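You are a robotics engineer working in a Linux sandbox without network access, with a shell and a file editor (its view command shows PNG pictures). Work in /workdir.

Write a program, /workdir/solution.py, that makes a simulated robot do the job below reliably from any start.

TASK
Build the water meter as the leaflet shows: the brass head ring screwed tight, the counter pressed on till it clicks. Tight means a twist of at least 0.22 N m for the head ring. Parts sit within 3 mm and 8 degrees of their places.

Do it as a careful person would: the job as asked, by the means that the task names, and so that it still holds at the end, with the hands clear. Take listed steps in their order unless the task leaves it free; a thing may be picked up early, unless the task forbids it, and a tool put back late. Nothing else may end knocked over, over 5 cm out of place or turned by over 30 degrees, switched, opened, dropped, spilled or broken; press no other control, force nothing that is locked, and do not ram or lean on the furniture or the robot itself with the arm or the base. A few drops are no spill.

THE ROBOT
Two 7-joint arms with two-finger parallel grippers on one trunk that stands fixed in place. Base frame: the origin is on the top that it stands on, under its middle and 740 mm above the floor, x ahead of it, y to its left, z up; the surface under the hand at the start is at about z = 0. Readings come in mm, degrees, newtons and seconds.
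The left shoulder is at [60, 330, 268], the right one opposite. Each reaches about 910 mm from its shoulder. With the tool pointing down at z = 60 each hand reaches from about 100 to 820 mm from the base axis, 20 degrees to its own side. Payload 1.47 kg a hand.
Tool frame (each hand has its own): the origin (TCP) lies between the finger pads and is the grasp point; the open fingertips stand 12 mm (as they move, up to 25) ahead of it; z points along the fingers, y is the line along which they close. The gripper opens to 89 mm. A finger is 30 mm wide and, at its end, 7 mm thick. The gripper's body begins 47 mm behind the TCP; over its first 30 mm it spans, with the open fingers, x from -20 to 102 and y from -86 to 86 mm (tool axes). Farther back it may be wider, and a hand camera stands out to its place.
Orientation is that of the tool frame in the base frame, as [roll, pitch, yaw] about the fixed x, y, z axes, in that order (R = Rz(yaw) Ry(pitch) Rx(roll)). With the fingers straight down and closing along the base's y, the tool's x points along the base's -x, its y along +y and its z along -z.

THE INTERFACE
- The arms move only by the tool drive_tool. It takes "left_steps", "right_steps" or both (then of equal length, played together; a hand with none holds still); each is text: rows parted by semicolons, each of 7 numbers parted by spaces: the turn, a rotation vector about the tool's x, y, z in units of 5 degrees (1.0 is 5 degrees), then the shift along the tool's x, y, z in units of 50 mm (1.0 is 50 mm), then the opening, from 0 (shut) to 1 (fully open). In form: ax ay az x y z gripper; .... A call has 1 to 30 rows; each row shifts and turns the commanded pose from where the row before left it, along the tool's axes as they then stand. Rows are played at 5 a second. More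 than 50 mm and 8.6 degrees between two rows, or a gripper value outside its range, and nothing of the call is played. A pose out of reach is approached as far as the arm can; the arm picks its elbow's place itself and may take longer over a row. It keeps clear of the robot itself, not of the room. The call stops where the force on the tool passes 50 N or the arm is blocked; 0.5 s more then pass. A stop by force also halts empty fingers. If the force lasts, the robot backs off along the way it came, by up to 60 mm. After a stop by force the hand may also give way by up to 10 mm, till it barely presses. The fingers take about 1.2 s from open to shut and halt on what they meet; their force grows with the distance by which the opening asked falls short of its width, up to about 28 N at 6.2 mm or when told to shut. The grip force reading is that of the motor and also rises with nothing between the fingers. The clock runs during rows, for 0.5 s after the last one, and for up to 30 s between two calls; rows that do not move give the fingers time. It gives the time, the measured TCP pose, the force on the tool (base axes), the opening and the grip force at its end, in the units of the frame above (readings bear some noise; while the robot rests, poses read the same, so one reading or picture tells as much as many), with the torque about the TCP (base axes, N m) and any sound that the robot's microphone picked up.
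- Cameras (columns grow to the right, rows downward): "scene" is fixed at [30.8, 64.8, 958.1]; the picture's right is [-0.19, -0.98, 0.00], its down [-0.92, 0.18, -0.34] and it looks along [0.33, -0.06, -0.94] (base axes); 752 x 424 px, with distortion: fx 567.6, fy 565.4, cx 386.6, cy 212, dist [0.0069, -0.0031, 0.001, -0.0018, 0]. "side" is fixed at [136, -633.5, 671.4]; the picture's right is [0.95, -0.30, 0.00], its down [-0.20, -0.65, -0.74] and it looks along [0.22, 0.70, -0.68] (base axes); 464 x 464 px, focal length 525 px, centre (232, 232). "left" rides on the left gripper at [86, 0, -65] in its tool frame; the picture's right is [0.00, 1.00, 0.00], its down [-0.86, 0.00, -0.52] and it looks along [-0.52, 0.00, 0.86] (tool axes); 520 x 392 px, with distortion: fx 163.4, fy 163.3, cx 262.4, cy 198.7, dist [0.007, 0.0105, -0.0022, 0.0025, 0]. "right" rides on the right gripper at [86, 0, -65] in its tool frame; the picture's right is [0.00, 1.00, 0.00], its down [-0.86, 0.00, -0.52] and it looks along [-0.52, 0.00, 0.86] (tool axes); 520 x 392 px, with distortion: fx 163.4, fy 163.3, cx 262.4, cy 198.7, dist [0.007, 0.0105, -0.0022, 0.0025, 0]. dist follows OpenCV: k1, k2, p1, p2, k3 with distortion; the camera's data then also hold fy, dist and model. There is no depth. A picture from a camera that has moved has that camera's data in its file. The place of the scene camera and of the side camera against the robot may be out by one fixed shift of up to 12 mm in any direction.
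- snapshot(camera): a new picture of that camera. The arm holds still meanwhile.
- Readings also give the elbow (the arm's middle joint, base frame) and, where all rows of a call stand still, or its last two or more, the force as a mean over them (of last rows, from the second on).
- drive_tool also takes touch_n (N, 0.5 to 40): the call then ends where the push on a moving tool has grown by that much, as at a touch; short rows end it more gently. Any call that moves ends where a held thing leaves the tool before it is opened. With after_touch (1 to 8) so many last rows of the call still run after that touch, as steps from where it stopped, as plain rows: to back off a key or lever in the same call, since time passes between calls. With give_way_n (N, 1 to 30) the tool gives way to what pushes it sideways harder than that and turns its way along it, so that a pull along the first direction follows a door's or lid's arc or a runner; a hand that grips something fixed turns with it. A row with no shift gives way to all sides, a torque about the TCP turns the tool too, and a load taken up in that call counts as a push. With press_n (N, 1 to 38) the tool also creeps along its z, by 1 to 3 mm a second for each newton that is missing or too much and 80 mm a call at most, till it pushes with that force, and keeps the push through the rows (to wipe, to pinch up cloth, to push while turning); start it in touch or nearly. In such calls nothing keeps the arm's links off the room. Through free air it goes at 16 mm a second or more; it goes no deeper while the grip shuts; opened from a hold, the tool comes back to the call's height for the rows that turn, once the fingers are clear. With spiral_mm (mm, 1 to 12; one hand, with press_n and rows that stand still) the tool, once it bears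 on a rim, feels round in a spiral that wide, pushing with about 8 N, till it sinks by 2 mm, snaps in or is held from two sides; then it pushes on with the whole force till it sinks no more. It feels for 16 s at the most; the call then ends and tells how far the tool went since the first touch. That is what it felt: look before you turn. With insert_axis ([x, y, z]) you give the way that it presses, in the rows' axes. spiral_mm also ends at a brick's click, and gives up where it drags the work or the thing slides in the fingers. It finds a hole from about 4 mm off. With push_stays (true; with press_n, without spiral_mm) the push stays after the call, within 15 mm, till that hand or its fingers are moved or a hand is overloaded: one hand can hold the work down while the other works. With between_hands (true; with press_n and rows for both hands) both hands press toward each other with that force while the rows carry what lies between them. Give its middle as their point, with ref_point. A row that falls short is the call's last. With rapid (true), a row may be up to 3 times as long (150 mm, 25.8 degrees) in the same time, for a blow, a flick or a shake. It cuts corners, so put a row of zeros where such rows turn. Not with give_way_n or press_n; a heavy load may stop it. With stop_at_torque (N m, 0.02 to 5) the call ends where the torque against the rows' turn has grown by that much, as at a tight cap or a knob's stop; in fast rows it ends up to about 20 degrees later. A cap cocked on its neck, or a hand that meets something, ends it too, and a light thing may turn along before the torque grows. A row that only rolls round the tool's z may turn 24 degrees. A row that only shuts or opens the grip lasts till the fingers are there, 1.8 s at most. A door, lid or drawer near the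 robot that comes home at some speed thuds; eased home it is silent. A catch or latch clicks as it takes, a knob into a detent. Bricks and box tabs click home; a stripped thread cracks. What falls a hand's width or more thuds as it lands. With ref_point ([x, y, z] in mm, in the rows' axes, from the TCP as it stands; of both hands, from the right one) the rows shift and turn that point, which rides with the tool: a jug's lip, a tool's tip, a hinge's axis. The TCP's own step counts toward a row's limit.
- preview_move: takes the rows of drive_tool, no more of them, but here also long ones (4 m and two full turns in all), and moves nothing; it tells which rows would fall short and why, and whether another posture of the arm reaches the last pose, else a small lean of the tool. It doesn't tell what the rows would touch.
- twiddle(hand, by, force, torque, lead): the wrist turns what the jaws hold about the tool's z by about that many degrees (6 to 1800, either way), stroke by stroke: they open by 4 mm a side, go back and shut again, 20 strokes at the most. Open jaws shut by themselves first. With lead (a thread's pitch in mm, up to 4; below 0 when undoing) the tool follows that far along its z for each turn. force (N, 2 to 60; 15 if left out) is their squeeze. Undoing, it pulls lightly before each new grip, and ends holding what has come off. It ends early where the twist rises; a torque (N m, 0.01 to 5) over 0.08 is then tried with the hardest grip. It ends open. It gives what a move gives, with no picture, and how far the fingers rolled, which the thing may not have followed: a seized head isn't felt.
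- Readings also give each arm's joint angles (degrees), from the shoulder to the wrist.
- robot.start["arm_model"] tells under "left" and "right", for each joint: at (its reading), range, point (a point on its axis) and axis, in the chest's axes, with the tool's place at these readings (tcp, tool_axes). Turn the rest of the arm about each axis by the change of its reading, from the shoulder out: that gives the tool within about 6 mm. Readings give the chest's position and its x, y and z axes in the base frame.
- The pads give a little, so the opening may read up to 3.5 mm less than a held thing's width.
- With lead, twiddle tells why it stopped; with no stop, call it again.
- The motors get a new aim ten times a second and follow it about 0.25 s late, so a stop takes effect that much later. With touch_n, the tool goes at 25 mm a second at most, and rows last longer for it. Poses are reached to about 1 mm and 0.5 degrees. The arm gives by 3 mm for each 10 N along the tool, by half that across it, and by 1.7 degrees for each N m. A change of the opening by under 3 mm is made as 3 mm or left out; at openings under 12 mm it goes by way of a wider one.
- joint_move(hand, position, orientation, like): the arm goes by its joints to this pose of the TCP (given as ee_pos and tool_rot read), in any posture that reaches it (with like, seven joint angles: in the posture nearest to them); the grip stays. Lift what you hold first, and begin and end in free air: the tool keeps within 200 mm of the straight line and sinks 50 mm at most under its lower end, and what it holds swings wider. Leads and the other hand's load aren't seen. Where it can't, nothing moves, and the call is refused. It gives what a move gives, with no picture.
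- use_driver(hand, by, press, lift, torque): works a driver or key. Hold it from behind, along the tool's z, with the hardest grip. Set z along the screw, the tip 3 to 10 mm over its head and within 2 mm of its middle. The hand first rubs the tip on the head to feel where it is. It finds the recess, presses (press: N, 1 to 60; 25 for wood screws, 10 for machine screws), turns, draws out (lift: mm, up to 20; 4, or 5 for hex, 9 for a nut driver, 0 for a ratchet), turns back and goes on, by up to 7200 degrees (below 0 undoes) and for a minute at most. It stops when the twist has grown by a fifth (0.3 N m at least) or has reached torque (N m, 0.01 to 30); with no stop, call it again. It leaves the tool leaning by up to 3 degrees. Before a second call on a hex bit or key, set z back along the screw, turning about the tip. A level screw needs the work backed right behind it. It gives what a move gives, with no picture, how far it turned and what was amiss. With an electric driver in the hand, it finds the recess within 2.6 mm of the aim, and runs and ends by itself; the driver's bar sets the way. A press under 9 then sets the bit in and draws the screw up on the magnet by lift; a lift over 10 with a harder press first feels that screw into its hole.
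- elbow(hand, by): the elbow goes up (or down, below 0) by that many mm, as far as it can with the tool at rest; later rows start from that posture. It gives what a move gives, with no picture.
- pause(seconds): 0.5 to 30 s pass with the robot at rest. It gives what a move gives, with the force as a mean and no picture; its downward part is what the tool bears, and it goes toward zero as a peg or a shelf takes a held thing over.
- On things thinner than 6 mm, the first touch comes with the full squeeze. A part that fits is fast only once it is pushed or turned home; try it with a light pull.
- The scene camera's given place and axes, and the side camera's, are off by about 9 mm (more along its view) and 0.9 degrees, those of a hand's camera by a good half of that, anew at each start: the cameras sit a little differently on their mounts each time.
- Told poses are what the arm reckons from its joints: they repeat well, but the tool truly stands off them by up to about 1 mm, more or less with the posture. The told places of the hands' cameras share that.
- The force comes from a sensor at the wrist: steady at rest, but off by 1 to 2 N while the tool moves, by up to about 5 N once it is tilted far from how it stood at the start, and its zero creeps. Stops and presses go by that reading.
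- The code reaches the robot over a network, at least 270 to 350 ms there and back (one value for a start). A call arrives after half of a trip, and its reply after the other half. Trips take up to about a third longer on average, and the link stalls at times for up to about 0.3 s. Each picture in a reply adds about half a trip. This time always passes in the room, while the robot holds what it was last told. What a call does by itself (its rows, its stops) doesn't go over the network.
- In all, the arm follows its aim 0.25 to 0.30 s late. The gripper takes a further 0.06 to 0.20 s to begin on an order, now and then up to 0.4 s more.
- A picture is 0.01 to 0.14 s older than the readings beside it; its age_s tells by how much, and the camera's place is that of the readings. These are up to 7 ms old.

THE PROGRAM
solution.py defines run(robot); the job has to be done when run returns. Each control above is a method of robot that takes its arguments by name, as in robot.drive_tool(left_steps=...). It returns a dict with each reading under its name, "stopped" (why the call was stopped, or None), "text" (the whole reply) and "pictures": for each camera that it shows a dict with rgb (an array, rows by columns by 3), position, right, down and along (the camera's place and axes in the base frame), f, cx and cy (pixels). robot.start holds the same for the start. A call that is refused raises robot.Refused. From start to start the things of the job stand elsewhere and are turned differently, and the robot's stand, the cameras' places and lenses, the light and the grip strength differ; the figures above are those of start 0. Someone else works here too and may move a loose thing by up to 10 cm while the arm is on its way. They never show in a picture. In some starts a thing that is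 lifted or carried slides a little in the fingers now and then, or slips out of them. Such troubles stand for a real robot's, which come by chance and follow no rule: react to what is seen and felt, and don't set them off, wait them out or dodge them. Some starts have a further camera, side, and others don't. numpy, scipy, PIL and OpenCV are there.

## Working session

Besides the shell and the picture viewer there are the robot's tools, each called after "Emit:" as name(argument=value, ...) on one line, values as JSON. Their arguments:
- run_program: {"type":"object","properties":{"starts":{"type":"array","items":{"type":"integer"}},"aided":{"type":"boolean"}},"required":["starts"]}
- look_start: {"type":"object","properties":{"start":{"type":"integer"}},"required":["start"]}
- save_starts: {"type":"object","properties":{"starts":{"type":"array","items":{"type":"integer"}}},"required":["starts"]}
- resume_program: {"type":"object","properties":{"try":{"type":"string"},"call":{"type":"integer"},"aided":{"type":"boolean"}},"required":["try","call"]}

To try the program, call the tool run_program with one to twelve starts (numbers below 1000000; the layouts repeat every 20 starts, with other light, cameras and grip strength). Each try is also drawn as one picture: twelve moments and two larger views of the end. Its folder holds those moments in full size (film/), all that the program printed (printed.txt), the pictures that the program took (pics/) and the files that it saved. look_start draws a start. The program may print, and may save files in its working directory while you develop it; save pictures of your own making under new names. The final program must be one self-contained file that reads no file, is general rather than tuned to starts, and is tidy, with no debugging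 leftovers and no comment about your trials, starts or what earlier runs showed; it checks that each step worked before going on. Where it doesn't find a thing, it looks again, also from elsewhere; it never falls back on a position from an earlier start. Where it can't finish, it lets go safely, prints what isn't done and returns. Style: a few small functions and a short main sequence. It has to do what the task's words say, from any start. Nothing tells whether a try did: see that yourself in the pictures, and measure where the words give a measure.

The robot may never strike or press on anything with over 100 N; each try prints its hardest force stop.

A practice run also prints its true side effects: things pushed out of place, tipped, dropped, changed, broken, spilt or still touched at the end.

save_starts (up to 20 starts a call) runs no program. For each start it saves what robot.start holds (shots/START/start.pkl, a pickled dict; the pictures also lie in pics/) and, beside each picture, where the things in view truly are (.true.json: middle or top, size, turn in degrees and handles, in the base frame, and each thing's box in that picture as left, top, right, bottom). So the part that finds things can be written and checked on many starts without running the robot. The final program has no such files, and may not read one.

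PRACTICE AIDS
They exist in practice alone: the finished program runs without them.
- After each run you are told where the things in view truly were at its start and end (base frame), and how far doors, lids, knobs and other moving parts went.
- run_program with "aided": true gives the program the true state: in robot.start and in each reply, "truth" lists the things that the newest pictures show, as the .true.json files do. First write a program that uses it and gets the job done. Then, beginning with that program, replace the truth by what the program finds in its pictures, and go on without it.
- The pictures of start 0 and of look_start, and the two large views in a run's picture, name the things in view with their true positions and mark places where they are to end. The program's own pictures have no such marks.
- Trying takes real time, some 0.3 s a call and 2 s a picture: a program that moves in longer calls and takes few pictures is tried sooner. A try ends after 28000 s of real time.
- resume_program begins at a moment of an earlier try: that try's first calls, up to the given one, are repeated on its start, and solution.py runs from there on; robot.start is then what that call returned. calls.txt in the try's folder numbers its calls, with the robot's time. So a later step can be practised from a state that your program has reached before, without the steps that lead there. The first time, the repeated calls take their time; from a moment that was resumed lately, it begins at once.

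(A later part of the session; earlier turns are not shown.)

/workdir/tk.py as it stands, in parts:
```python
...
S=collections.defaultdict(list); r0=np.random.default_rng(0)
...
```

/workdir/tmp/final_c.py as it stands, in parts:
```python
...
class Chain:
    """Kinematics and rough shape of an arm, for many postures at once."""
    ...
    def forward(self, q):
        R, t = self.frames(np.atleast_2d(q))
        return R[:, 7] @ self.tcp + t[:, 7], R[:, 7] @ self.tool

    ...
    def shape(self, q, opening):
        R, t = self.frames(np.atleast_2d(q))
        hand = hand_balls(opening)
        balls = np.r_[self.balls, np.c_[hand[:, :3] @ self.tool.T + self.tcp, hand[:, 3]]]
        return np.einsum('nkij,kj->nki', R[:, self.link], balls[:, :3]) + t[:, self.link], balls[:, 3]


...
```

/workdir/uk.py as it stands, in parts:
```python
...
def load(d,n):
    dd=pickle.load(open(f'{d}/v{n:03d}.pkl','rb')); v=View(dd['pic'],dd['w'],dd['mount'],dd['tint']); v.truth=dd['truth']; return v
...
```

```bash
cd /workdir && cat x11.py; sed -n 1,400p src/c_arm.py
```

```text
# scene maker: leaves each part once by the trunk's foot or a column
real_insert, DROPPED = insert, set()
def insert(cell, arm, part):
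    if part.name in DROPPED: return real_insert(cell, arm, part)
    DROPPED.add(part.name)
    r = np.random.default_rng(int(cell.centre[0]) + len(cell.built))
    for _ in range(12):
        a = np.radians(r.uniform(-10, 60)) * arm.outward
        if r.random() < 0.6: spot = np.array([np.cos(a), np.sin(a), 0]) * (52 + brims(part)[0][0] + r.uniform(0, 15))
        else: spot = arm.chain.points[0] * [1, 1, 0] + np.array([np.cos(a), -np.sin(a), 0]) * (70 + brims(part)[0][0] + r.uniform(0, 10))
        R = facing(YAWS, -60 if not part.wall else -50)
        axes = R[0] @ arm.held.R
        down = spot - R @ middle(part, arm.held) + UP * (lowest(part, axes) + axes[2, 2] * height(part) / 2 + 6)
        back = -R[:, :, 2] * 70
        over = down + back * [1, 1, 0] + UP * 100
        q, k, price = arm.postures(np.stack([over, down + back, down], 1), R, 12)
        if len(q): break
    k = k[arm.travel(q, price, floor=over[0, 2] - 8, tilt=90)]
    arm.go(down[k] + back[k], R[k]); arm.home_in(down[k], step=4)
    log('SCENE drop', part.name, arm.foot().round())
    cell.places[part.name], arm.held = Place(arm.foot() * [1, 1, 0], score=1), None
    arm.set_grip(part.width + 10); arm.rest(); arm.shift(back[k])
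    truly(arm, part, 'dropped')
    raise Slipped('SCENE')

# ---------------------------------------------------------------- moving

# Capsules (link, from, to, radius) round an arm whose joints stand at zero, from its shoulder, and round the trunk.
LINKS = [
    (0, (0, 0, -240), (0, 0, -120), 48), (1, (0, -10, -90), (0, -15, 0), 46),
    (2, (0, 20, 0), (0, 88, 0), 46), (2, (0, 88, 0), (0, 88, 130), 44), (2, (0, 88, 130), (0, 0, 135), 46),
    (2, (0, 0, 135), (0, 0, 200), 48), (3, (0, 0, 200), (52, 35, 293), 48), (3, (52, 35, 293), (52, -70, 293), 48),
    (4, (52, -70, 293), (-25, -65, 360), 46), (4, (-25, -65, 360), (-25, 0, 380), 44),
    (4, (-25, 0, 380), (-25, 0, 490), 42), (5, (-25, 0, 490), (-25, -65, 570), 34),
    (5, (-25, -65, 570), (-25, -60, 635), 36), (6, (-25, -60, 635), (-25, 20, 635), 42),
    (6, (-25, 20, 635), (-101, 0, 625), 42), (6, (-101, 0, 625), (-101, 0, 750), 42)]
TRUNK = [((0, 0, 10), (0, 0, 60), 47), ((62, 0, 95), (-70, 0, 95), 30), ((-5, 0, 110), (-195, 0, 700), 16),
         ((-140, -40, 770), (-140, 40, 770), 90), *[((-10, y, 25), (-20, y, 25), 28) for y in (330, -330)]]
# Balls round the column under a shoulder, from the shoulder, as the robot's own check of its moves takes it.
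COLUMN = np.array([(16, 0, -207, 51), (10, 0, -141, 46), *[(0, 0, z, 48) for z in (-103, -68, -33, 0)]])
JOINT_WEIGHT = np.array([1.0, 1.0, 0.8, 0.8, 0.5, 0.5, 0.3])
YAWS = np.arange(-180, 180, 10.0)


def beads(a, b, radius):
    count = int(np.ceil(np.linalg.norm(np.subtract(a, b)) / radius)) + 1
    return np.c_[np.linspace(a, b, count), np.full(count, radius)]


def hand_balls(opening):
    y = opening / 2
    half = np.array([(0, y + 5, 10, 12), (0, y + 12, -18, 17), (0, y + 24, -50, 19), (0, 24, -92, 38)])
    return np.vstack([half, half * [1, -1, 1, 1], (92, 0, -72, 26), (60, 0, -100, 14)])


def guard_balls(opening):
    """The zone round a hand that the robot keeps off its columns."""
    half = np.array([(0, opening / 2 - 5, 11, 41), (0, 45, -51, 39)])
    return np.vstack([half, half * [1, -1, 1, 1], (0, 0, -92, 77), (90, 0, -78, 39), (0, 0, -143, 64)])


def facing(yaw, lean=0.0):
    """Tool axes with the fingers down, leaning about the line along which they close."""
    return Rot.from_euler('yz', np.stack(np.broadcast_arrays(180.0 - lean, yaw), -1), degrees=True).as_matrix()


def lean_of(up):
    """The lean at which this direction in the tool's frame points upward."""
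    return (np.degrees(np.arctan2(-up[0], -up[2])) - 50) % 360 - 310


def gaps(A, ra, B, rb):
    """The least distance between two sets of balls, for each posture."""
    B = np.broadcast_to(B, (len(A), len(rb), 3))
    return np.array([(cdist(a, b) - ra[:, None] - rb).min() for a, b in zip(A, B)])


class Chain:
    """Kinematics and rough shape of an arm, for many postures at once."""

    def __init__(self, model, chest):
        self.at, (self.low, self.high) = np.array(model['at']), np.array(model['range']).T
        self.points, self.tcp = np.add(model['point'], chest), np.add(model['tcp'], chest)
        self.axes = model['axis'] / np.linalg.norm(model['axis'], axis=1, keepdims=True)
        self.tool = Rot.from_matrix(np.transpose(model['tool_axes'])).as_matrix()
        (R,), (t,) = self.frames(np.zeros((1, 7)))
        balls = [(k, ball) for k, *capsule in LINKS for ball in beads(*capsule)]
        mirror = [1, -np.sign(self.points[0, 1]), 1]
        self.balls = np.array([[*(ball[:3] * mirror + self.points[0] - t[k]) @ R[k], ball[3]] for k, ball in balls])
        self.link = np.array([k for k, _ in balls] + [7] * len(hand_balls(0)))

    def frames(self, q):
        R, t = np.tile(np.eye(3), (len(q), 8, 1, 1)), np.zeros((len(q), 8, 3))
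        angle, K = np.radians(q - self.at)[..., None, None], np.cross(np.eye(3), self.axes[:, None])
        turn = np.eye(3) + np.sin(angle) * K + (1 - np.cos(angle)) * (K @ K)
        for i in range(7):
            R[:, i + 1] = R[:, i] @ turn[:, i]
            t[:, i + 1] = t[:, i] + (R[:, i] - R[:, i + 1]) @ self.points[i]
        return R, t

    def forward(self, q):
        R, t = self.frames(np.atleast_2d(q))
        return R[:, 7] @ self.tcp + t[:, 7], R[:, 7] @ self.tool

    def inverse(self, p, axes, q, rounds=30):
        """Postures near q that reach the poses, and which of them do."""
        low, high = self.low + 9, self.high - 9
        for k in range(rounds + 1):
            R, t = self.frames(q)
            tcp = R[:, 7] @ self.tcp + t[:, 7]
            error = np.c_[(p - tcp) / 300, Rot.from_matrix(axes @ (R[:, 7] @ self.tool).transpose(0, 2, 1)).as_rotvec()]
            if k == rounds:
                return q, np.abs(error).max(1) < 1e-3
            A = np.einsum('nkij,kj->nki', R[:, :7], self.axes)
            P = np.einsum('nkij,kj->nki', R[:, :7], self.points) + t[:, :7]
            J = np.concatenate([np.cross(A, tcp[:, None] - P) / 300, A], 2)
            for _ in range(2):
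                step = (J @ np.linalg.solve(J.transpose(0, 2, 1) @ J + 1e-3 * np.eye(6), error[..., None]))[..., 0]
                J[((q <= low) & (step < 0)) | ((q >= high) & (step > 0))] = 0
            step *= np.minimum(1, 0.5 / (np.abs(step).max(1, keepdims=True) + 1e-9))
            q = np.clip(q + np.degrees(step), low, high)

    def shape(self, q, opening):
        R, t = self.frames(np.atleast_2d(q))
        hand = hand_balls(opening)
        balls = np.r_[self.balls, np.c_[hand[:, :3] @ self.tool.T + self.tcp, hand[:, 3]]]
        return np.einsum('nkij,kj->nki', R[:, self.link], balls[:, :3]) + t[:, self.link], balls[:, 3]


class Arm:
    def __init__(self, cell, side):
        self.cell, self.robot, self.side = cell, cell.robot, side
        self.chain = Chain(self.robot.start['arm_model'][side], self.robot.start['chest position'])
        self.outward = np.sign(self.chain.points[0, 1])
        self.mount, self.tint, self.grip, self.held, self.sounds = np.zeros(6), (0, 0), OPEN, None, ''
        self.read(self.robot.start)
        self.aim = self.p, self.R

    def read(self, reply):
        self.reply, self.width = reply, reply[self.side + '_width']
        self.p, self.q = np.array(reply[self.side + '_ee_pos']), np.array(reply[self.side + '_joint angles'])
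        self.R = Rot.from_euler('xyz', reply[self.side + '_tool_rot'], degrees=True).as_matrix()
        self.sounds += str(reply.get('heard') or '')
        note_reply(self)  #DBG
        if self.held and (self.width < 1 or 'left the tool' in str(reply['stopped'])):
            name = self.cell.todo()[0].name
            self.cell.places[name] = Place(self.foot() * [1, 1, 0], score=1)
            self.held, self.aim = None, (self.p, self.R)
            raise Slipped(f'the {name} slipped out')

    def foot(self):
        """Where the foot of the held part is."""
        return self.p + self.R @ self.held.p

    def drive(self, rows, **options):
        """Plays rows of turn and shift at the present grip; tells why they were stopped."""
        for i in range(0, len(rows), 30):
            text = '; '.join(' '.join(f'{v:.5f}' for v in (*row, self.grip / OPEN)) for row in rows[i:i + 30])
            self.read(self.robot.drive_tool(**{self.side + '_steps': text}, **options))
            if self.reply['stopped']:
                self.aim = self.p, self.R
                return self.reply['stopped']

    def go(self, p, R=None, step=25.0, **options):
        """Moves in a straight line; tells whether the tool got there."""
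        (start, axes), R = self.aim, self.aim[1] if R is None else R
        turn = Rot.from_matrix(axes.T @ R).as_rotvec(degrees=True)
        n = int(np.ceil(max(1, np.linalg.norm(p - start) / step, np.linalg.norm(turn) / 6)))
        rows = [[*turn / n / 5, *(p - start) @ axes @ turned(turn * i / n) / n / 50] for i in range(n)]
        there = not self.drive(rows, **options) and np.linalg.norm(self.p - p) < 3
        self.aim = (p, R) if there else (self.p, self.R)
        return there

    def shift(self, by, **options):
        return self.go(self.aim[0] + by, **options)

    def rest(self):
        self.read(self.robot.pause(seconds=0.5))

    def home_in(self, p, step=2.5):
        """Brings the measured TCP to p, unless it feels the same touch twice; gives how far it is short."""
        for touch in range(3, 9):
            before = self.p
            self.shift(p - self.p, step=step, touch_n=touch)
            self.rest()
            if min(np.linalg.norm(self.p - p), np.linalg.norm(self.p - before)) < 0.6:
                break
        return np.linalg.norm(self.p - p)

    def roomward(self, p):
        """The level direction from p in which the hand has more room: off its column, or to the middle of its reach."""
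        way = (p - self.chain.points[0]) * [1, 1, 0]
        if np.linalg.norm(way) > 170:
            way = np.array([300.1 - p[0], 150 * self.outward - p[1], 0])
        return way / np.linalg.norm(way)

    def rise(self, level, step=15):
        """Goes up to the level, and steps aside where the robot's own body is in the way."""
        for attempt in range(6):
            if self.aim[0][2] > level - 1 or self.shift(UP * (level - self.aim[0][2]), step=step):
                return
            if attempt: log('rise short', self.p)  #DBG
            if attempt:
                self.shift(self.roomward(self.p) * 25 + UP * 10, step=step)
        raise Stuck('the hand cannot rise')

        self.grip = min(opening, OPEN)
        self.drive([[0] * 6])

    def picture(self):
        self.rest()
        reply = self.robot.snapshot(camera=self.side)
        note_truth(reply)  #DBG
        return reply['pictures'][self.side]

    def look(self):
        picture = self.picture()
        note_picture(self, picture)  #DBG
        return View(picture, self.width, self.mount, self.tint)

    def room(self, q):
        """How far each posture keeps from the robot itself, the table, the leaflet and the things on the table."""
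        other, cell = self.cell.other(self), self.cell
        (Y,), ry = other.chain.shape(other.q, other.width)
        (X, r), k = self.chain.shape(q, self.width), self.chain.link
        hand, middle = k == 7, (k == 3) | (k == 4)
        pairs = [((k > 4) & ~hand, k <= 2), (hand, (k == 2) | middle), (middle, k == 0)]
        (p, R), guard = self.chain.forward(q), guard_balls(self.width)
        columns = np.vstack([COLUMN + [*arm.chain.points[0], 0] for arm in cell.arms])
        bulk, things, zone = (k > 1) & (r > 18), cell.obstacles(), guard[:, :3] @ R.transpose(0, 2, 1) + p[:, None]
        return np.min([*[gaps(X[:, a], r[a], X[:, b], r[b]) for a, b in pairs],
                       gaps(zone, guard[:, 3], columns[:, :3], columns[:, 3]) + 25,
                       gaps(X[:, k > 1], r[k > 1], np.r_[cell.trunk[:, :3], Y], np.r_[cell.trunk[:, 3], ry]),
                       gaps(X[:, bulk], r[bulk], things[:, :3], things[:, 3]) + 22,
                       (X[..., 2] - r)[:, bulk & (r > 20)].min(1) + 10,
                       ((cell.front - X[..., 0] + 0.58 * np.minimum(X[..., 2], 330)) * 0.86 - r).min(1) + 20,
                       (cell.half_width - np.abs(X[..., 1] - cell.centre[1]) - r).min(1)], 0)

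    def aloft(self, q):
        """In which postures the fingertips and what they hold pass over everything on the table."""
        points = [(x, y * (self.width / 2 + 7), tip(self.width)) for x in (-15, 15) for y in (-1, 1)]
        if self.held:
            points += list(rims(self.cell.todo()[0]) @ self.held.R.T + self.held.p)
        p, R = self.chain.forward(q)
        X = points @ R.transpose(0, 2, 1) + p[:, None]
        over_meter = np.linalg.norm((X - self.cell.centre)[..., :2], axis=-1) < 50
        return (X[..., 2] > np.maximum(57, over_meter * (self.cell.top() + 6))).all(1)

    def postures(self, path, R, least=27):
        """Postures from which one of the tool paths (n, stops, 3) can be followed with room to spare.
        Gives them with the number of their path and a price, which is high for little room or a flip of the wrist."""
        k = np.repeat(np.arange(len(R)), max(30, 200 // len(R)))
        q = rng.uniform(self.chain.low, self.chain.high, (len(k), 7))
        q[::4] = self.q + rng.normal(0, 20, q[::4].shape)
        room = np.full(len(k), 45.0)
        for stop in reversed(range(path.shape[1])):
            if len(k):
                q, reached = self.chain.inverse(path[k, stop], R[k], q)
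                room = np.minimum(room, self.room(q)) * reached
                q, k, room = q[room > least], k[room > least], room[room > least]
        return q, k, 400 * (q[:, 5] * (self.q[5] if self.held else 1) < 0) - 10 * room

    def leg(self, a, b):
        """Postures on the way from a to b; they neither tilt nor lift a held part, if that can be helped."""
        q = np.linspace(a, b, int(np.linalg.norm((b - a) * JOINT_WEIGHT) / 3) + 2)
        if self.held:
            p, R = self.chain.forward(q)
            p[:, 2], up = np.linspace(p[0, 2], p[-1, 2], len(q)), np.linspace(R[0, 2], R[-1, 2], len(q))
            up = np.einsum('nij,nj->ni', R, up / np.linalg.norm(up, axis=1, keepdims=True))
            for axes in (Rot.from_rotvec(np.cross(up, UP)).as_matrix() @ R, R):
                level = self.chain.inverse(p, axes, q, 8)[0]
                if np.abs(np.diff(level, axis=0)).max() < 20:
                    return level[1:]
        return q[1:]

    def scatter(self, goals, floor, ceiling, n=900):
        """Random postures round the way to the goals, and which of them have the tool at a fit height and lean."""
        mix = rng.uniform(0, 1, (n, 1))
        seeds = self.q * mix + goals[rng.integers(len(goals), size=n)] * (1 - mix)
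        seeds += rng.normal(0, 60, (n, 7)) * rng.random((n, 1))
        p, R = self.chain.forward(seeds)
        p[:, 2] = rng.uniform(floor + 20, min(ceiling - 20, floor + 200), n)
        yaw = np.degrees(np.arctan2(R[:, 1, 1], R[:, 0, 1])) - 90
        leans = [lean_of(R[2]) for R in self.chain.forward(np.r_[self.q[None], goals])[1]]
        spare = 0 if self.held else 15
        return self.chain.inverse(p, facing(yaw, rng.uniform(min(leans) - spare, max(leans) + spare, n)), seeds, 15)

    def route(self, goals, price, floor, ceiling, tilt, least):
        """The cheapest clear way to one of the goal postures, on a roadmap that is checked only where it is used."""
        def clear(q):
            p, R = self.chain.forward(q)
            return ((self.room(q) > least) & self.aloft(q) & (p[:, 2] > floor) & (p[:, 2] < ceiling)
                    & (-R[:, 2, 2] > np.cos(np.radians(tilt))))
        least = min(least, self.room(self.q[None])[0] - 3)
        q, reached = self.scatter(goals, floor, ceiling)
        nodes, ends = np.r_[self.q[None], goals, q[reached & clear(q)]], slice(1, len(goals) + 1)
        D = cdist(nodes * JOINT_WEIGHT, nodes * JOINT_WEIGHT)
        cost = np.where(D <= np.sort(D, 1)[:, min(20, len(D) - 1), None], 15 + D + D * D / 400, 0)
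        cost[0, ends], checked = 15 + D[0, ends], set()
        for _ in range(400):
            total, before = dijkstra(csr_matrix(cost), directed=False, indices=0, return_predecessors=True)
            way = [1 + np.argmin(total[ends] + price)]
            if np.isinf(total[way[0]]):
                return None
            while way[0]:
                way.insert(0, before[way[0]])
            for a, b in set(zip(way, way[1:])) - checked:
                if clear(self.leg(nodes[a], nodes[b]))[:-1].all():
                    checked.add((a, b))
                else:
                    cost[a, b] = cost[b, a] = 0
            if set(zip(way, way[1:])) <= checked:
                return nodes[way], way[-1] - 1

    def joint_move(self, q):
        (p,), (R,) = self.chain.forward(q)
        self.read(self.robot.joint_move(hand=self.side, position=p.tolist(), like=q.tolist(),
                                        orientation=Rot.from_matrix(R).as_euler('xyz', degrees=True).tolist()))
        self.aim = (self.p, self.R) if self.reply['stopped'] else (p, R)
        return not self.reply['stopped']

    def follow(self, way):
        """Goes along the way in short moves, slowly with a part in the hand; tells whether it got through."""
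        for a, b in zip(way, way[1:]):
            stops = self.leg(a, b)[::-7 if self.held else -16][::-1]
            for q, p, R in zip(stops, *self.chain.forward(stops)):
                if self.held and not self.go(p, R, step=18) and 'force' in str(self.reply['stopped']):
                    return False
                if self.held and np.abs(self.q - q).max() < 10:
                    continue
                if self.held: log('   posture', (self.q - q).round(), np.linalg.norm(self.p - p).round())  #DBG
                try:
                    if not self.joint_move(q):
                        return False
                except self.robot.Refused:
                    log('refused', q.round(), self.room(q[None]), np.allclose(q, stops[-1]))  #DBG
                    if np.allclose(q, stops[-1]):
                        return False
        return True

    def travel(self, goals, price, floor=125, tilt=80):
        """Goes to one of the goal postures with the TCP above the floor; gives its number."""
        usable = np.flatnonzero(self.aloft(goals)) if len(goals) else []
        if not len(usable):
            raise OutOfReach('a place is out of reach')
        self.rise(floor + 5)
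        for k, least in enumerate((26, 28, 36, 45, 24, 30)):
            effort = np.linalg.norm((goals - self.q) * JOINT_WEIGHT, axis=1) + price
            near = usable[np.argsort(effort[usable])[:150]]
            floor = min(floor, self.chain.forward(goals[near])[0][:, 2].min() - 3)
            ceiling = max(floor + 140, self.p[2] + 40) + 90 * k
            plan = self.route(goals[near], price[near], floor, ceiling, tilt + 15 * k, least)
            if plan is None: log('no route', k)  #DBG
            if plan and self.follow(plan[0]):
                return near[plan[1]]
            price = price + 300 * (np.abs(goals - goals[near[plan[1] if plan else 0]])[:, :6].max(1) < 25)
        raise Stuck('the arm finds no way')

    def visit(self, p, yaws=YAWS, leans=(0, 12, 24), **options):
        """Brings the fingers to point at p from there, at any of the yaws."""
        for lean in leans:
            R = facing(np.array(yaws, float), lean)
            q, _, price = self.postures((p - R[:, :, 2] * [p[2], p[2], 0])[:, None], R)
            if len(q):
                break
        self.travel(q, price, **options)
```

```bash
cd /workdir && python - <<'E'
import pickle,glob
for f in sorted(glob.glob('runs/109_start0/v0[01]*.pkl'))[8:22]:
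    s=pickle.load(open(f,'rb')); t=s['truth'].get('water meter body')
    print(f[-8:], s['side'], s['aim'][0].round(), t and (t['centre'], t.get('turn'), t.get('tilt')))
E
grep -n -i -E "someone|moved|other person" runs/109_start0/calls.txt | head; for d in runs/*_start0 runs/*_start20 runs/*_start100 runs/*_start200; do [ -f $d/log.txt ] && echo $d $(grep -E "meter2|has moved" $d/log.txt | head -2 | cut -c1-90); done | tail -30
```

```text
v009.pkl left [261. 343.  95.] ([340.0, -20.0, 22.0], None, 0)
v010.pkl left [206. 350.  74.] ([340.0, -20.0, 22.0], None, 0)
v011.pkl left [183. 333.  35.] ([340.0, -20.0, 22.0], None, 0)
v012.pkl left [160. 131. 135.] ([340.0, -20.0, 22.0], None, 0)
v013.pkl left [ 87. 127. 115.] ([340.0, -20.0, 22.0], None, 0)
v014.pkl left [198. 146. 115.] ([340.0, -20.0, 22.0], None, 0)
v015.pkl left [173.  77. 115.] ([340.0, -20.0, 22.0], None, 0)
v016.pkl left [205. 144.  95.] ([299.0, -69.0, 22.0], None, 0)
v017.pkl left [151. 132.  83.] ([299.0, -69.0, 22.0], None, 0)
v018.pkl left [151. 132.  33.] ([299.0, -69.0, 22.0], None, 0)
v019.pkl left [292. 203. 135.] ([299.0, -69.0, 22.0], None, 0)
runs/056_start0
runs/067_start0
runs/068_start0
runs/070_start0
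runs/079_start0
runs/109_start0 v034 meter2 body q 1.51 p [298.9 -69.4 0. ] t 0 err [-0.1 -0.4 0. ] tt 0 STUCK the chamber cover has moved
runs/073_start100
```

```bash
cd /workdir && sed -n 1,300p src/a_head.py; sed -n 1,300p src/b_vision.py
```

```text
"""Builds the water meter: finds each part with the hand cameras, stacks it in the body,
screws the head ring tight and presses the counter on. Units: mm, degrees, newtons."""
from collections import namedtuple
from contextlib import suppress
from itertools import product

import cv2
import numpy as np
from scipy.ndimage import maximum_filter
from scipy.sparse import csr_matrix
from scipy.sparse.csgraph import dijkstra
from scipy.spatial.distance import cdist
from scipy.spatial.transform import Rotation as Rot

rng = np.random.default_rng(1)
UP = np.array([0.0, 0.0, 1.0])
OPEN, PLATE = 88.7, 14

# A part is a pile of tubes (inner radius, outer radius, low, high) about its axis, with circles of
# known colour (radius, height, colour). It is gripped `depth` below its top, where it is `width` wide.
# `seat` is the height of its foot in the finished meter, `hollow` the radius of the opening in its foot,
# `lies` the tilts at which it may lie once it has toppled, and `ends` tells whether it is gripped by its ends.
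Part = namedtuple('Part', 'name tubes colours width depth seat hollow vanes wall lies ends', defaults=[0] * 5)
BODY = Part('body', [(19.5, 23.3, 38, 44.3)], [(21.5, 44.3, 'brass'), (45, 8, 'plate')], 47, 0, 0)
STRAINER = Part('strainer basket', [(16.2, 18.4, 1.5, 33.3)],
                [(18.5, 14, 'slots'), (18.5, 22, 'slots'), (17.4, 33.3, 'white')], 36.4, 8, 20)
CHAMBER = Part('measuring chamber', [(13.7, 15.3, 1.2, 41.8)],
               [(15.3, 20, 'blue'), (7, 41.8, 'blue'), (12, 41.8, 'blue')], 30.6, 8, 22)
IMPELLER = Part('impeller', [(0, 5.4, 42.2, 46.8), (0, 5.4, 21, 42.2)],
                [(5.4, 10, 'red'), (5.4, 28, 'red'), (2.5, 46.8, 'black')], 10.9, 9, 26, vanes=6)
COVER = Part('chamber cover', [(0, 18.1, 8, 10), (0, 9.9, 10, 26.2)],
             [(15, 10, 'slate'), (6, 26.2, 'slate')], 20, 11, 57, 6.5)
SEAL = Part('sealing ring', [(20, 23.3, 2.7, 2.8), (20, 23.3, 2.8, 7.8)], [(21.6, 7.8, 'green')], 3.5, 3, 44, wall=21.7)
HEAD = Part('head ring', [(10.8, 27.4, 0, 34.2)], [(16, 34.2, 'brass'), (24, 34.2, 'brass')], 54.9, 20, 37, 24.3)
COUNTER = Part('counter', [(0, 19.9, 23.9, 24.4), (0, 21.5, 0, 23.9)],
               [(21.5, 8, 'teal'), (21.5, 16, 'teal'), (17, 24.4, 'white')], 42.9, 11, 71, 10.5)
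STEPS = [STRAINER, CHAMBER, IMPELLER, COVER, SEAL, HEAD, COUNTER]

# Where a thing is: its foot, its axes, and how well the pictures bear that out.
Place = namedtuple('Place', 'p R score', defaults=[np.eye(3), 0.0])


class Stuck(Exception):
    """A step did not work out."""


class OutOfReach(Stuck):
    """The arm has no room for a pose."""


class Slipped(Exception):
    """The part has left the fingers."""


def height(part):
    return max(tube[3] for tube in part.tubes)


def brims(part):
    """Radius and height of the circles that bound a part."""
    return [(outer, z) for _, outer, *ends in part.tubes + [(0, 11, 0, 23)] * bool(part.vanes) for z in ends]


def lowest(part, R):
    """How far below its foot the part reaches when it is turned like this."""
    return max(0, *[r * np.hypot(*R[2, :2]) - z * R[2, 2] for r, z in brims(part)])


def middle(part, place):
    return place.p + place.R[:, 2] * height(part) / 2


def fallen(part):
    """A part that may have toppled: known from all sides, and gripped round its widest. The seal can only lean."""
    tubes = part.tubes + [(0, 13.3, 0, 8)] * (part is COVER)
    _, outer, low, high = tubes[-1]
    return part._replace(tubes=tubes, colours=[*part.colours, (outer, (low + high) / 2, part.colours[0][2])],
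                         width=24 if part.vanes else 2 * max(tube[1] for tube in tubes), wall=0,
                         depth=max(3, height(part) - 19), lies=[20, 70] if part.wall else [90 + 26 * (part is COVER)])


def endwise(part):
    return part._replace(width=height(part), depth=height(part) / 2, ends=True)


def tip(opening):
    """How far the fingertips stand ahead of the TCP."""
    return np.sqrt(55 ** 2 - (opening / 2 - 8.9) ** 2) - 30.0


def turned(vector):
    return Rot.from_rotvec(vector, degrees=True).as_matrix()


# ---------------------------------------------------------------- seeing

# Middle and spread of log brightness, log red/green, log blue/green and log local contrast, against the table.
COLOURS = {
    'brass': ((-0.3, 0.26, -0.85, 0), (0.9, 0.18, 0.35, 99)), 'plate': ((-0.65, -0.07, 0.12, 0), (0.35, 0.1, 0.12, 99)),
    'blue': ((-1.0, -0.58, 0.6, 0), (0.9, 0.45, 0.3, 99)), 'red': ((-1.5, 1.05, 0.1, 0), (0.9, 0.42, 0.4, 99)),
    'green': ((-0.6, -0.7, -0.46, 0), (0.8, 0.35, 0.17, 99)), 'teal': ((-0.85, -0.52, -0.05, 0), (0.7, 0.24, 0.13, 99)),
    'black': ((-1.35, 0, 0.03, 0), (0.5, 0.15, 0.15, 99)), 'white': ((0.4, 0, 0, 0), (0.4, 0.08, 0.09, 99)),
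    'slots': ((-0.15, 0.03, -0.04, -2.3), (0.35, 0.07, 0.09, 0.9)),
    'slate': ((-1.25, 0.01, 0.04, 0), (0.7, 0.06, 0.06, 99))}
FINGER_EDGES = [((-11, 0.15, -2.4), (11, 0.15, -2.4)), ((-14.5, 0.15, -30), (-14.5, 0.15, -5)),
                ((15.5, 7.05, -4.5), (15.5, 7.05, -14)), ((15.2, 2.5, -3), (15.2, 5.5, -3))]
CAMERA_AT = np.array([86.0, 0.0, -65.0])
CAMERA_AXES = turned([0, -31.13, 0]) @ turned([0, 0, 90])


def likeness(tone, colour):
    mean, spread = np.float32(COLOURS[colour])
    return np.exp(-0.5 * np.square((tone - mean) / spread).sum(-1))


def log_colours(rgb):
    red, green, blue = np.moveaxis(np.log(np.maximum(rgb, 0) + 4), -1, 0)
    return np.stack([green, red - green, blue - green], -1)


def grey_point(pictures):
    """A camera's colour cast: the commonest tint in its pictures is the table's."""
    tints = np.vstack([log_colours(cv2.resize(np.float32(p['rgb'][:230]), (100, 50), interpolation=cv2.INTER_AREA))
                       .reshape(-1, 3)[:, 1:] for p in pictures])
    tint = np.zeros(2)
    for reach in (0.3, 0.15, 0.1, 0.07, 0.05, 0.04, 0.04, 0.04):
        tint = np.median(tints[np.linalg.norm(tints - tint, axis=1) < reach], 0)
    return tint


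def edge_field(rgb):
    """The direction of the edge at each pixel, as a doubled angle, and its strength against the surroundings."""
    gx, gy = cv2.Scharr(rgb, -1, 1, 0), cv2.Scharr(rgb, -1, 0, 1)
    xx, yy, xy = (np.einsum('ijk,ijk->ij', a, b) for a, b in ((gx, gx), (gy, gy), (gx, gy)))
    usual = cv2.GaussianBlur(xx + yy, (0, 0), 6) + 6 * np.median((xx + yy)[::4, ::4])
    return np.dstack([(xx - yy) / usual, 2 * xy / usual])


def tone_field(rgb, tint):
    """Brightness, tint and local contrast against the table's, at half size."""
    tone = log_colours(rgb)
    tone -= np.float32([np.median(tone[:460:4, ::4, 0]), *tint])
    detail = np.square(tone[..., 0] - cv2.GaussianBlur(tone[..., 0], (0, 0), 3))
    return np.dstack([tone[::2, ::2], np.log(cv2.GaussianBlur(detail, (0, 0), 3)[::2, ::2] + 1e-5) / 2])


class View:
    """A hand camera's picture, straightened, with its edge directions and colours."""

    def __init__(self, picture, opening, mount=np.zeros(6), tint=(0, 0)):
        told = np.array([picture['right'], picture['down'], picture['along']]).T
        self.eye, self.R = picture['position'] + told @ mount[:3], told @ turned(mount[3:])
        self.tool = told @ CAMERA_AXES.T
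        self.tcp, self.opening = picture['position'] - self.tool @ CAMERA_AT, opening
        K = np.array([[picture['f'], 0, picture['cx'] - 0.5], [0, picture.get('fy', picture['f']), picture['cy'] - 0.5],
                      [0, 0, 1]])
        self.K = K * [[2], [2], [1]]
        (rows, columns, _), lens = picture['rgb'].shape, np.array(picture.get('dist', [0] * 5), float)
        maps = cv2.initUndistortRectifyMap(K, lens, None, self.K, (2 * columns, 2 * rows), cv2.CV_32FC1)
        rgb = cv2.remap(np.float32(picture['rgb']), *maps, cv2.INTER_CUBIC, borderMode=cv2.BORDER_REPLICATE)
        rgb = cv2.GaussianBlur(rgb, (0, 0), 1)
        self.rgb = np.uint8(np.clip(rgb, 0, 255))  #DBG
        edges = edge_field(rgb)
        self.edges, self.tone = [cv2.GaussianBlur(edges, (0, 0), 3)[::2, ::2] * 2, edges], tone_field(rgb, tint)
        self.free = self.without_hand(cv2.remap(np.ones((rows, columns), np.float32), *maps, cv2.INTER_NEAREST))

    def without_hand(self, free):
        """Clears the mask where the hand is in the way."""
        y, z = self.opening / 2, tip(self.opening)
        blade = [(x, *yz) for x in (-15, 15.5) for yz in ((y, z - 2.5), (y + 7, z - 2.5), (y, z - 40), (y + 9, z - 40))]
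        link = [(x, *yz) for x in (-15, 12) for yz in ((y + 4, z - 20), (y + 12, z - 20), (y, z - 50), (y + 18, z - 42),
                                                       (52, -70), (5, -70))]
        palm = [(25, y, z) for z in (-47, -90) for y in (-45, 45)]
        for shape in (blade, link, np.multiply(blade, [1, -1, 1]), np.multiply(link, [1, -1, 1]), palm):
            cv2.fillConvexPoly(free, cv2.convexHull(np.int32(self.project(shape @ self.tool.T + self.tcp))), 0)
        return cv2.erode(free, np.ones((7, 7)))[::2, ::2].copy()

    def project(self, X):
        P = np.float32(X - self.eye) @ np.float32(self.K @ self.R.T).T
        return P[..., :2] / np.maximum(P[..., 2:], 1)

    def placed(self, held):
        """Where a thing stands that has this place in the tool's frame."""
        return Place(self.tcp + self.tool @ held.p, self.tool @ held.R)

    def sample(self, image, X):
        """The values at the points X in one of the images that are kept at half size."""
        return cv2.remap(image, self.project(X) / 2, None, cv2.INTER_LINEAR)

    def match(self, X, T, sharp=True):
        """How strongly the picture has edges through the points X that run along T."""
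        uv = self.project(X)
        du, dv = np.moveaxis(self.project(X + T) - uv, -1, 0)
        field = cv2.remap(self.edges[sharp], uv if sharp else uv / 2, None, cv2.INTER_LINEAR)
        return ((dv * dv - du * du) * field[..., 0] - 2 * du * dv * field[..., 1]) / (du * du + dv * dv + 1e-6)


def climb(score, spread, count=200, rounds=12):
    """Cross-entropy search for the parameters that score best, on blurred edges first."""
    mean, cov, limit = np.zeros(len(spread)), np.diag(np.square(spread, dtype=float)), np.multiply(spread, 3)
    for k in range(rounds):
        trials = np.clip(rng.multivariate_normal(mean, cov, count * (3 if k == 0 else 1)), -limit, limit)
        best = trials[np.argsort(-score(trials, k > 3))[:count // 10]]
        mean, cov = best.mean(0), 0.75 * np.cov(best.T) + 0.25 * cov
    return mean


def line(a, b, step=1.5):
    """Points and their directions."""
    X = np.linspace(a, b, max(6, int(np.linalg.norm(np.subtract(b, a)) / step)))
    return np.c_[X, np.tile((X[1] - X[0]) / np.linalg.norm(X[1] - X[0]), (len(X), 1))]


def circle(r, z, step=1.5):
    a = np.linspace(0, 2 * np.pi, max(8, int(2 * np.pi * r / step)), endpoint=False)
    return np.c_[r * np.cos(a), r * np.sin(a), 0 * a + z, -np.sin(a), np.cos(a), 0 * a]


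def rims(part):
    """Points all round a part."""
    return np.vstack([circle(r, z, 6) for r, z in brims(part)])[:, :3]


def find_mount(view):
    """How the camera sits on the hand (shift and turn in its own axes), from the fingers in its picture."""
    E = np.vstack([line(a, b) for a, b in FINGER_EDGES]) + [0, view.opening / 2, tip(view.opening), 0, 0, 0]
    E = np.vstack([E, E * [1, -1, 1, 1, -1, 1]])
    X, T = (E[:, :3] - CAMERA_AT) @ CAMERA_AXES, E[:, 3:] @ CAMERA_AXES

    def score(mounts, sharp):
        back = turned(mounts[:, 3:]) @ view.R.T
        return (view.match((X - mounts[:, None, :3]) @ back + view.eye, T @ back, sharp).mean(1)
                - 0.1 * np.square(mounts[:, 3:]).sum(1))
    return climb(score, [4, 4, 6, 0.3, 0.3, 0.3], 300, 20)


def outline(part, eye):
    """Edge points, directions and weights of a part as seen from `eye`; creases weigh less than silhouettes."""
    pieces = []
    for inner, outer, low, high in part.tubes:
        openings = [(inner * (eye[2] > high), high, -1), (part.hollow * (eye[2] < low == 0), low, -1)]
        for r, z, facing in ((outer, high, eye[2] > high), (outer, low, eye[2] < low), *openings):
            C = circle(r, z)[:999 if r else 0]
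            pieces.append(np.c_[C, np.where(facing * ((eye - C[:, :3])[:, :2] * C[:, :2]).sum(1) > 0, 0.4, 1)])
        if np.hypot(*eye[:2]) > 1.5 * outer and high - low > 3:
            for a in np.arctan2(eye[1], eye[0]) + np.array([-1, 1]) * np.arccos(outer / np.hypot(*eye[:2])):
                L = line(*[(outer * np.cos(a), outer * np.sin(a), z) for z in (low + 1, high - 1)], 2.5)
                pieces.append(np.c_[L, np.ones(len(L))])
    for k in range(part.vanes):
        corners = np.array([(8, 0, 2), (12.4, 0, 2), (12.4, 0, 23), (7, 0, 23)]) @ turned(UP * 360 * k / part.vanes)
        L = np.vstack([line(a, b) for a, b in zip(corners, corners[1:])])
        pieces.append(np.c_[L, np.full(len(L), 0.4)])
    return np.vstack(pieces)


def in_sight(view, X, things):
    """Which points are in the picture and hidden neither by the hand nor by the (part, place) things."""
    rays = view.eye - X
    rays = X[:, None] + (rays / np.linalg.norm(rays, axis=1)[:, None])[:, None] * np.arange(1, 90)[:, None]
    seen = view.sample(view.free, X[None])[0] > 0.5
    for part, place in things:
        local = (rays - place.p) @ place.R
        r, z = np.hypot(local[..., 0], local[..., 1]), local[..., 2]
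        for inner, outer, low, high in part.tubes:
            bore = 1.02 * inner * ((view.eye - place.p) @ place.R[:, 2] > high)
            seen &= ~((r >= bore) & (r < outer - 0.3) & (z > low + 0.3) & (z < high - 0.3)).any(1)
    return seen


def scorer(view, part, place, others):
    """A function that tells how well the part's edges and colours fit the picture at many places near this one."""
    def visible(points):
        return points[in_sight(view, points[:, :3] @ place.R.T + place.p, [(part, place), *others])]
    E = visible(outline(part, (view.eye - place.p) @ place.R))
    spots = [(visible(circle(r, z, 4))[:, :3], colour) for r, z, colour in part.colours]
    spots = [(S, colour) for S, colour in spots if len(S) > 2]

    def score(p, R, sharp, colour_weight):
        if len(E) < 20 or not spots:
            return np.zeros(len(p))
        Rt = R.transpose(0, 2, 1)
        edge = view.match(E[:, :3] @ Rt + p[:, None], E[:, 3:6] @ Rt, sharp) @ E[:, 6] / (E[:, 6].sum() + 8)
        hues = [likeness(view.sample(view.tone, S @ Rt + p[:, None]), colour).mean(1) for S, colour in spots]
        return (edge + (0.4 if sharp else 1)) * np.exp(colour_weight * np.log(np.add(hues, 0.02)).mean(0))
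    return score


def fit(views, part, place, spread, others=(), axes=np.eye(3), colour_weight=0.3, pivot=None):
    """The best place near this one; `spread` says how far it may shift along and turn about the axes.
    Colour leads the way and counts in the score, but the edges alone settle the place."""
    scores = [scorer(view, part, place, others) for view in views]
    hub = place.R[:, 2] * (part.tubes[0][2] + height(part)) / 2 if pivot is None else pivot - place.p

    def moved(steps):
        turn = turned(steps[:, 3:5] @ axes[:, :2].T)
        return (place.p + hub + steps[:, :3] @ axes.T - turn @ hub,
                turn @ place.R @ turned(steps[:, 5:] * UP))

    def score(steps, sharp, weight):
        return np.mean([s(*moved(steps), sharp, weight) for s in scores], 0)
    spin = 20 * bool(part.vanes)
    step = climb(lambda steps, sharp: score(steps, sharp, colour_weight - 0.3 * sharp), [*spread, spin])
    p, R = moved(step[None])
    return Place(p[0], R[0], score(step[None], True, colour_weight)[0])


def candidates(view, part, level=3.0, count=6):
    """Spots at this level where the part's colours lie as they should."""
    grid = np.stack(np.meshgrid(np.arange(-90, 560, 2.5), np.arange(-690, 690, 2.5), [level]), -1)[:, :, 0]
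    distance = np.hypot(*np.ogrid[-55:56:2.5, -55:56:2.5])
    total = 1
    for r, z, colour in part.colours:
        ring = np.exp(-0.5 * np.square((distance - r) / 2))
        hue = likeness(view.sample(view.tone, grid + UP * z), colour) * view.sample(view.free, grid + UP * z)
        total = total * np.maximum(cv2.filter2D(hue, -1, ring / ring.sum()), 0) ** (1 / len(part.colours))
    peaks = (total == maximum_filter(total, 11)) & (total > 0.1)
    return list(grid[peaks][np.argsort(-total[peaks])[:count]])


def ranked(places):
    return sorted(places, key=lambda place: -place.score)


def best(places):
    return max(places, key=lambda place: place.score, default=Place(np.zeros(3)))


def restings(views, part, spot, others):
    """Fits of a part that rests at the spot, the best first: upright or, if it may have toppled, in any way,
    and also on the meter's plate."""
    if not part.lies:
        return [fit(views, part, Place(spot * [1, 1, 0] + UP * 3), [5, 5, 0, 0, 0], others, colour_weight=0.7)]
    ways = [(0, 0), (180 * (part.name != SEAL.name), 0), *product(part.lies, range(0, 360, 30))]
    levels, found = [3] + [PLATE for _, meter in others if np.hypot(*(spot - meter.p)[:2]) < 110], []
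    for level, R in product(levels, Rot.from_euler('yz', ways, degrees=True).as_matrix()):
        start = Place((spot - R[:, 2] * height(part) / 2) * [1, 1, 0] + UP * (level + lowest(part, R)), R)
        found.append(fit(views, part, start, [*(4.5 - 3 * np.abs(R[2])), 6, 6], others, R, colour_weight=0.7))
    return ranked(found)


def refined(views, part, place, others):
    """Follows the fit to where the part lies, also if it leans on something."""
    for _ in range(3):
        place = best([place, fit(views, part, place, [2, 2, 2, 7, 7], others, place.R, colour_weight=0.7)])
    return place


def openness(views, part, place):
    """How much shading the pictures show in the mouth of a cup; its closed foot would look plain."""
    ticks = np.linspace(-0.55, 0.55, 12) * part.tubes[0][0]
    X = np.stack(np.meshgrid(ticks, ticks, [height(part)]), -1)[:, :, 0] @ place.R.T + place.p
    total = 0
    for view in views:
        ray = view.eye - X[6, 6]
        shading = cv2.resize(view.sample(view.tone, X)[..., 0], (3, 3), interpolation=cv2.INTER_AREA).std()
        total += max(0, ray @ place.R[:, 2] / np.linalg.norm(ray)) ** 2 * (min(shading, 0.08) - 0.04)
    return total


def sightings(view, part, others=(), hints=()):
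    """Places where the part may be in this picture; one that lies on its side is a mere blob of its colour."""
    spots, found = [*hints, *candidates(view, part, count=3 if part.lies else 6)], []
    if part.lies:
        spots += candidates(view, part._replace(colours=[(6, 14, part.colours[0][2])]))
    for k, spot in enumerate(spots):
        if all(np.linalg.norm(spot - earlier) > 6 for earlier in spots[len(hints):k]):
            place = restings([view], part, spot, others)[0]
            shown = view.sample(view.free, rims(part)[None] @ place.R.T + place.p).mean()
            found.append(place._replace(score=place.score * shown ** 2))
    return found
```

```bash
cd /workdir && grep -n snapshot runs/109_start0/calls.txt | sed -n 21,26p | cut -c1-120; awk '/snapshot/{n++} n>=23 && n<=24' runs/109_start0/calls.txt | cut -c1-330 | head -40
```

```text
141:141 267.4 s snapshot
148:148 278.3 s snapshot
152:152 292.8 s snapshot
156:156 299.8 s snapshot
160:160 305.5 s snapshot
167:167 322.3 s snapshot
152 292.8 s snapshot
153 295.4 s joint_move
154 298.1 s joint_move
155 299.4 s pause
156 299.8 s snapshot
157 301.8 s joint_move
158 303.8 s joint_move
159 305.1 s pause
```

```bash
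cd /workdir && sed -n 150,180p runs/109_start0/calls.txt; cat > x12.py <<'E'
def run(robot):
    r = robot.start
    print(r['clock'], r['left_ee_pos'], r['left_elbow'], r['left_joint angles'], r.get('stopped'), r['left_ft_force'])
    s = robot.snapshot(camera='scene')
    print([(t['centre']) for t in s['truth'] if 'body' in t['name']])
E
cp x12.py solution.py
```

```text
150 291.2 s joint_move
151 292.5 s pause
152 292.8 s snapshot
153 295.4 s joint_move
154 298.1 s joint_move
155 299.4 s pause
156 299.8 s snapshot
157 301.8 s joint_move
158 303.8 s joint_move
159 305.1 s pause
160 305.5 s snapshot
161 312.3 s drive_tool
162 314.1 s drive_tool
163 315.9 s joint_move
164 318.3 s joint_move
165 320.7 s joint_move
166 322.0 s pause
167 322.3 s snapshot
168 324.0 s drive_tool
169 325.3 s pause
170 325.7 s snapshot
171 327.5 s drive_tool
172 331.2 s drive_tool
173 332.5 s pause
174 333.9 s pause
175 334.2 s snapshot
176 336.8 s drive_tool
177 337.9 s drive_tool
178 340.2 s drive_tool
179 341.8 s drive_tool
180 343.5 s drive_tool
```

Emit:
resume_program(try="109_start0", call=163, aided=true)

```text
start 0: the program ran to its end; ended at 317 s after 1 calls; force stops 0; side effects: none; picture: runs/110_start0/film.png
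truly, at the start (base frame, mm): water meter body middle [340.0, -20.0, 22.0], turned -6.0 degrees; strainer basket middle [168.0, 192.0, 17.0], turned -122.0 degrees; measuring chamber middle [401.0, 205.0, 26.0], turned 39.0 degrees; impeller middle [259.0, 354.0, 24.0], turned 165.0 degrees; chamber cover middle [359.0, 323.0, 18.0], turned 143.0 degrees; sealing ring middle [150.0, -196.0, 4.0], turned -16.0 degrees; head ring middle [335.0, -249.0, 22.0], turned -118.0 degrees; counter middle [327.0, -329.0, 17.0], turned 171.0 degrees; meter insert tray middle [320.0, 220.0, 6.0], turned -90.0 degrees; water meter leaflet middle [607.0, 82.0, 133.0], turned -87.0 degrees; meter head tray middle [362.0, -283.0, 6.0], turned -97.0 degrees
truly, at the end (base frame, mm): water meter body middle [340.0, -20.0, 22.0], turned -6.0 degrees; strainer basket middle [146.0, 126.0, 18.0], turned 141.0 degrees; measuring chamber middle [401.0, 205.0, 26.0], turned 39.0 degrees; impeller middle [259.0, 354.0, 24.0], turned 165.0 degrees; chamber cover middle [359.0, 323.0, 18.0], turned 143.0 degrees; sealing ring middle [150.0, -196.0, 4.0], turned -16.0 degrees; head ring middle [335.0, -249.0, 22.0], turned -118.0 degrees; counter middle [327.0, -329.0, 17.0], turned 171.0 degrees; meter insert tray middle [320.0, 220.0, 6.0], turned -90.0 degrees; water meter leaflet middle [607.0, 82.0, 133.0], turned -87.0 degrees; meter head tray middle [362.0, -283.0, 6.0], turned -97.0 degrees
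315.9 [296.9, 54.3, 112.4] [98.2, 307.0, 561.9] [116.1, -4.8, -57.9, 139.8, -24.9, 55.6, -15.1] None [-0.1, -0.1, -0.4]
[[340.0, -20.0, 22.0]]
```

Emit:
resume_program(try="109_start0", call=164, aided=true)

```text
start 0: the program ran to its end; ended at 319 s after 1 calls; force stops 0; side effects: none; picture: runs/111_start0/film.png
truly, at the start (base frame, mm): water meter body middle [340.0, -20.0, 22.0], turned -6.0 degrees; strainer basket middle [168.0, 192.0, 17.0], turned -122.0 degrees; measuring chamber middle [401.0, 205.0, 26.0], turned 39.0 degrees; impeller middle [259.0, 354.0, 24.0], turned 165.0 degrees; chamber cover middle [359.0, 323.0, 18.0], turned 143.0 degrees; sealing ring middle [150.0, -196.0, 4.0], turned -16.0 degrees; head ring middle [335.0, -249.0, 22.0], turned -118.0 degrees; counter middle [327.0, -329.0, 17.0], turned 171.0 degrees; meter insert tray middle [320.0, 220.0, 6.0], turned -90.0 degrees; water meter leaflet middle [607.0, 82.0, 133.0], turned -87.0 degrees; meter head tray middle [362.0, -283.0, 6.0], turned -97.0 degrees
truly, at the end (base frame, mm): water meter body middle [340.0, -20.0, 22.0], turned -6.0 degrees; strainer basket middle [146.0, 126.0, 18.0], turned 141.0 degrees; measuring chamber middle [401.0, 205.0, 26.0], turned 39.0 degrees; impeller middle [259.0, 354.0, 24.0], turned 165.0 degrees; chamber cover middle [359.0, 323.0, 18.0], turned 143.0 degrees; sealing ring middle [150.0, -196.0, 4.0], turned -16.0 degrees; head ring middle [335.0, -249.0, 22.0], turned -118.0 degrees; counter middle [327.0, -329.0, 17.0], turned 171.0 degrees; water meter leaflet middle [607.0, 82.0, 133.0], turned -87.0 degrees; meter insert tray middle [320.0, 220.0, 6.0], turned -90.0 degrees;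 meter head tray middle [362.0, -283.0, 6.0], turned -97.0 degrees
318.3 [376.3, -27.6, 142.1] [116.2, 320.0, 559.9] [124.7, -5.7, -84.0, 142.9, -92.3, 5.6, -67.4] None [0.0, 0.3, 0.6]
[[340.0, -20.0, 22.0]]
```

Emit:
resume_program(try="109_start0", call=165, aided=true)

```text
start 0: the program ran to its end; ended at 321 s after 1 calls; force stops 0; side effects: none; picture: runs/112_start0/film.png
truly, at the start (base frame, mm): water meter body middle [340.0, -20.0, 22.0], turned -6.0 degrees; strainer basket middle [168.0, 192.0, 17.0], turned -122.0 degrees; measuring chamber middle [401.0, 205.0, 26.0], turned 39.0 degrees; impeller middle [259.0, 354.0, 24.0], turned 165.0 degrees; chamber cover middle [359.0, 323.0, 18.0], turned 143.0 degrees; sealing ring middle [150.0, -196.0, 4.0], turned -16.0 degrees; head ring middle [335.0, -249.0, 22.0], turned -118.0 degrees; counter middle [327.0, -329.0, 17.0], turned 171.0 degrees; meter insert tray middle [320.0, 220.0, 6.0], turned -90.0 degrees; water meter leaflet middle [607.0, 82.0, 133.0], turned -87.0 degrees; meter head tray middle [362.0, -283.0, 6.0], turned -97.0 degrees
truly, at the end (base frame, mm): water meter body middle [299.0, -69.0, 22.0], turned -4.0 degrees; strainer basket middle [146.0, 126.0, 18.0], turned 141.0 degrees; measuring chamber middle [401.0, 205.0, 26.0], turned 39.0 degrees; impeller middle [259.0, 354.0, 24.0], turned 165.0 degrees; chamber cover middle [359.0, 323.0, 18.0], turned 143.0 degrees; sealing ring middle [150.0, -196.0, 4.0], turned -16.0 degrees; head ring middle [335.0, -249.0, 22.0], turned -118.0 degrees; counter middle [327.0, -329.0, 17.0], turned 171.0 degrees; meter insert tray middle [320.0, 220.0, 6.0], turned -90.0 degrees; meter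 head tray middle [362.0, -283.0, 6.0], turned -97.0 degrees; water meter leaflet middle [607.0, 82.0, 133.0], turned -87.0 degrees
320.7 [204.4, 144.0, 94.3] [150.2, 364.0, 549.9] [127.1, -14.1, -101.7, 146.3, -162.9, -38.4, -118.5] None [-0.1, 0.6, 0.0]
[[299.0, -69.0, 22.0]]
```

```bash
cd /workdir && cp tmp/final_c.py solution.py && python - <<'E'
import pickle, numpy as np, glob
import solution as S
st=pickle.load(open('shots/0/start.pkl','rb'))
ch=S.Chain(st['arm_model']['left'], st['chest position'])
a=np.array([124.7, -5.7, -84.0, 142.9, -92.3, 5.6, -67.4]); b=np.array([127.1, -14.1, -101.7, 146.3, -162.9, -38.4, -118.5])
q=np.linspace(a,b,21); X,r=ch.shape(q,52); p,R=ch.forward(q)
for i in range(0,21,2):
    d=np.hypot(X[i,:,0]-340,X[i,:,1]+20); dz=X[i,:,2]-44
    gap=np.hypot(np.maximum(d-75,0),np.maximum(dz,0))-r
    print(p[i].round(), 'gap to a 75 mm x 44 mm drum', gap.min().round())
E
grep -l -E "meter2" runs/*/log.txt | wc -l; grep -h -E "meter2" runs/*/log.txt | awk '{print $5}' | head -5
```

```text
[377. -27. 142.] gap to a 75 mm x 44 mm drum 71.0
[363. -27. 140.] gap to a 75 mm x 44 mm drum 70.0
[347. -22. 136.] gap to a 75 mm x 44 mm drum 68.0
[329. -15. 131.] gap to a 75 mm x 44 mm drum 65.0
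[310.  -3. 126.] gap to a 75 mm x 44 mm drum 60.0
[291.  13. 119.] gap to a 75 mm x 44 mm drum 55.0
[272.  32. 113.] gap to a 75 mm x 44 mm drum 49.0
[253.  55. 107.] gap to a 75 mm x 44 mm drum 45.0
[235.  82. 102.] gap to a 75 mm x 44 mm drum 53.0
[219. 112.  97.] gap to a 75 mm x 44 mm drum 74.0
[205. 144.  94.] gap to a 75 mm x 44 mm drum 102.0
1
1.51
```

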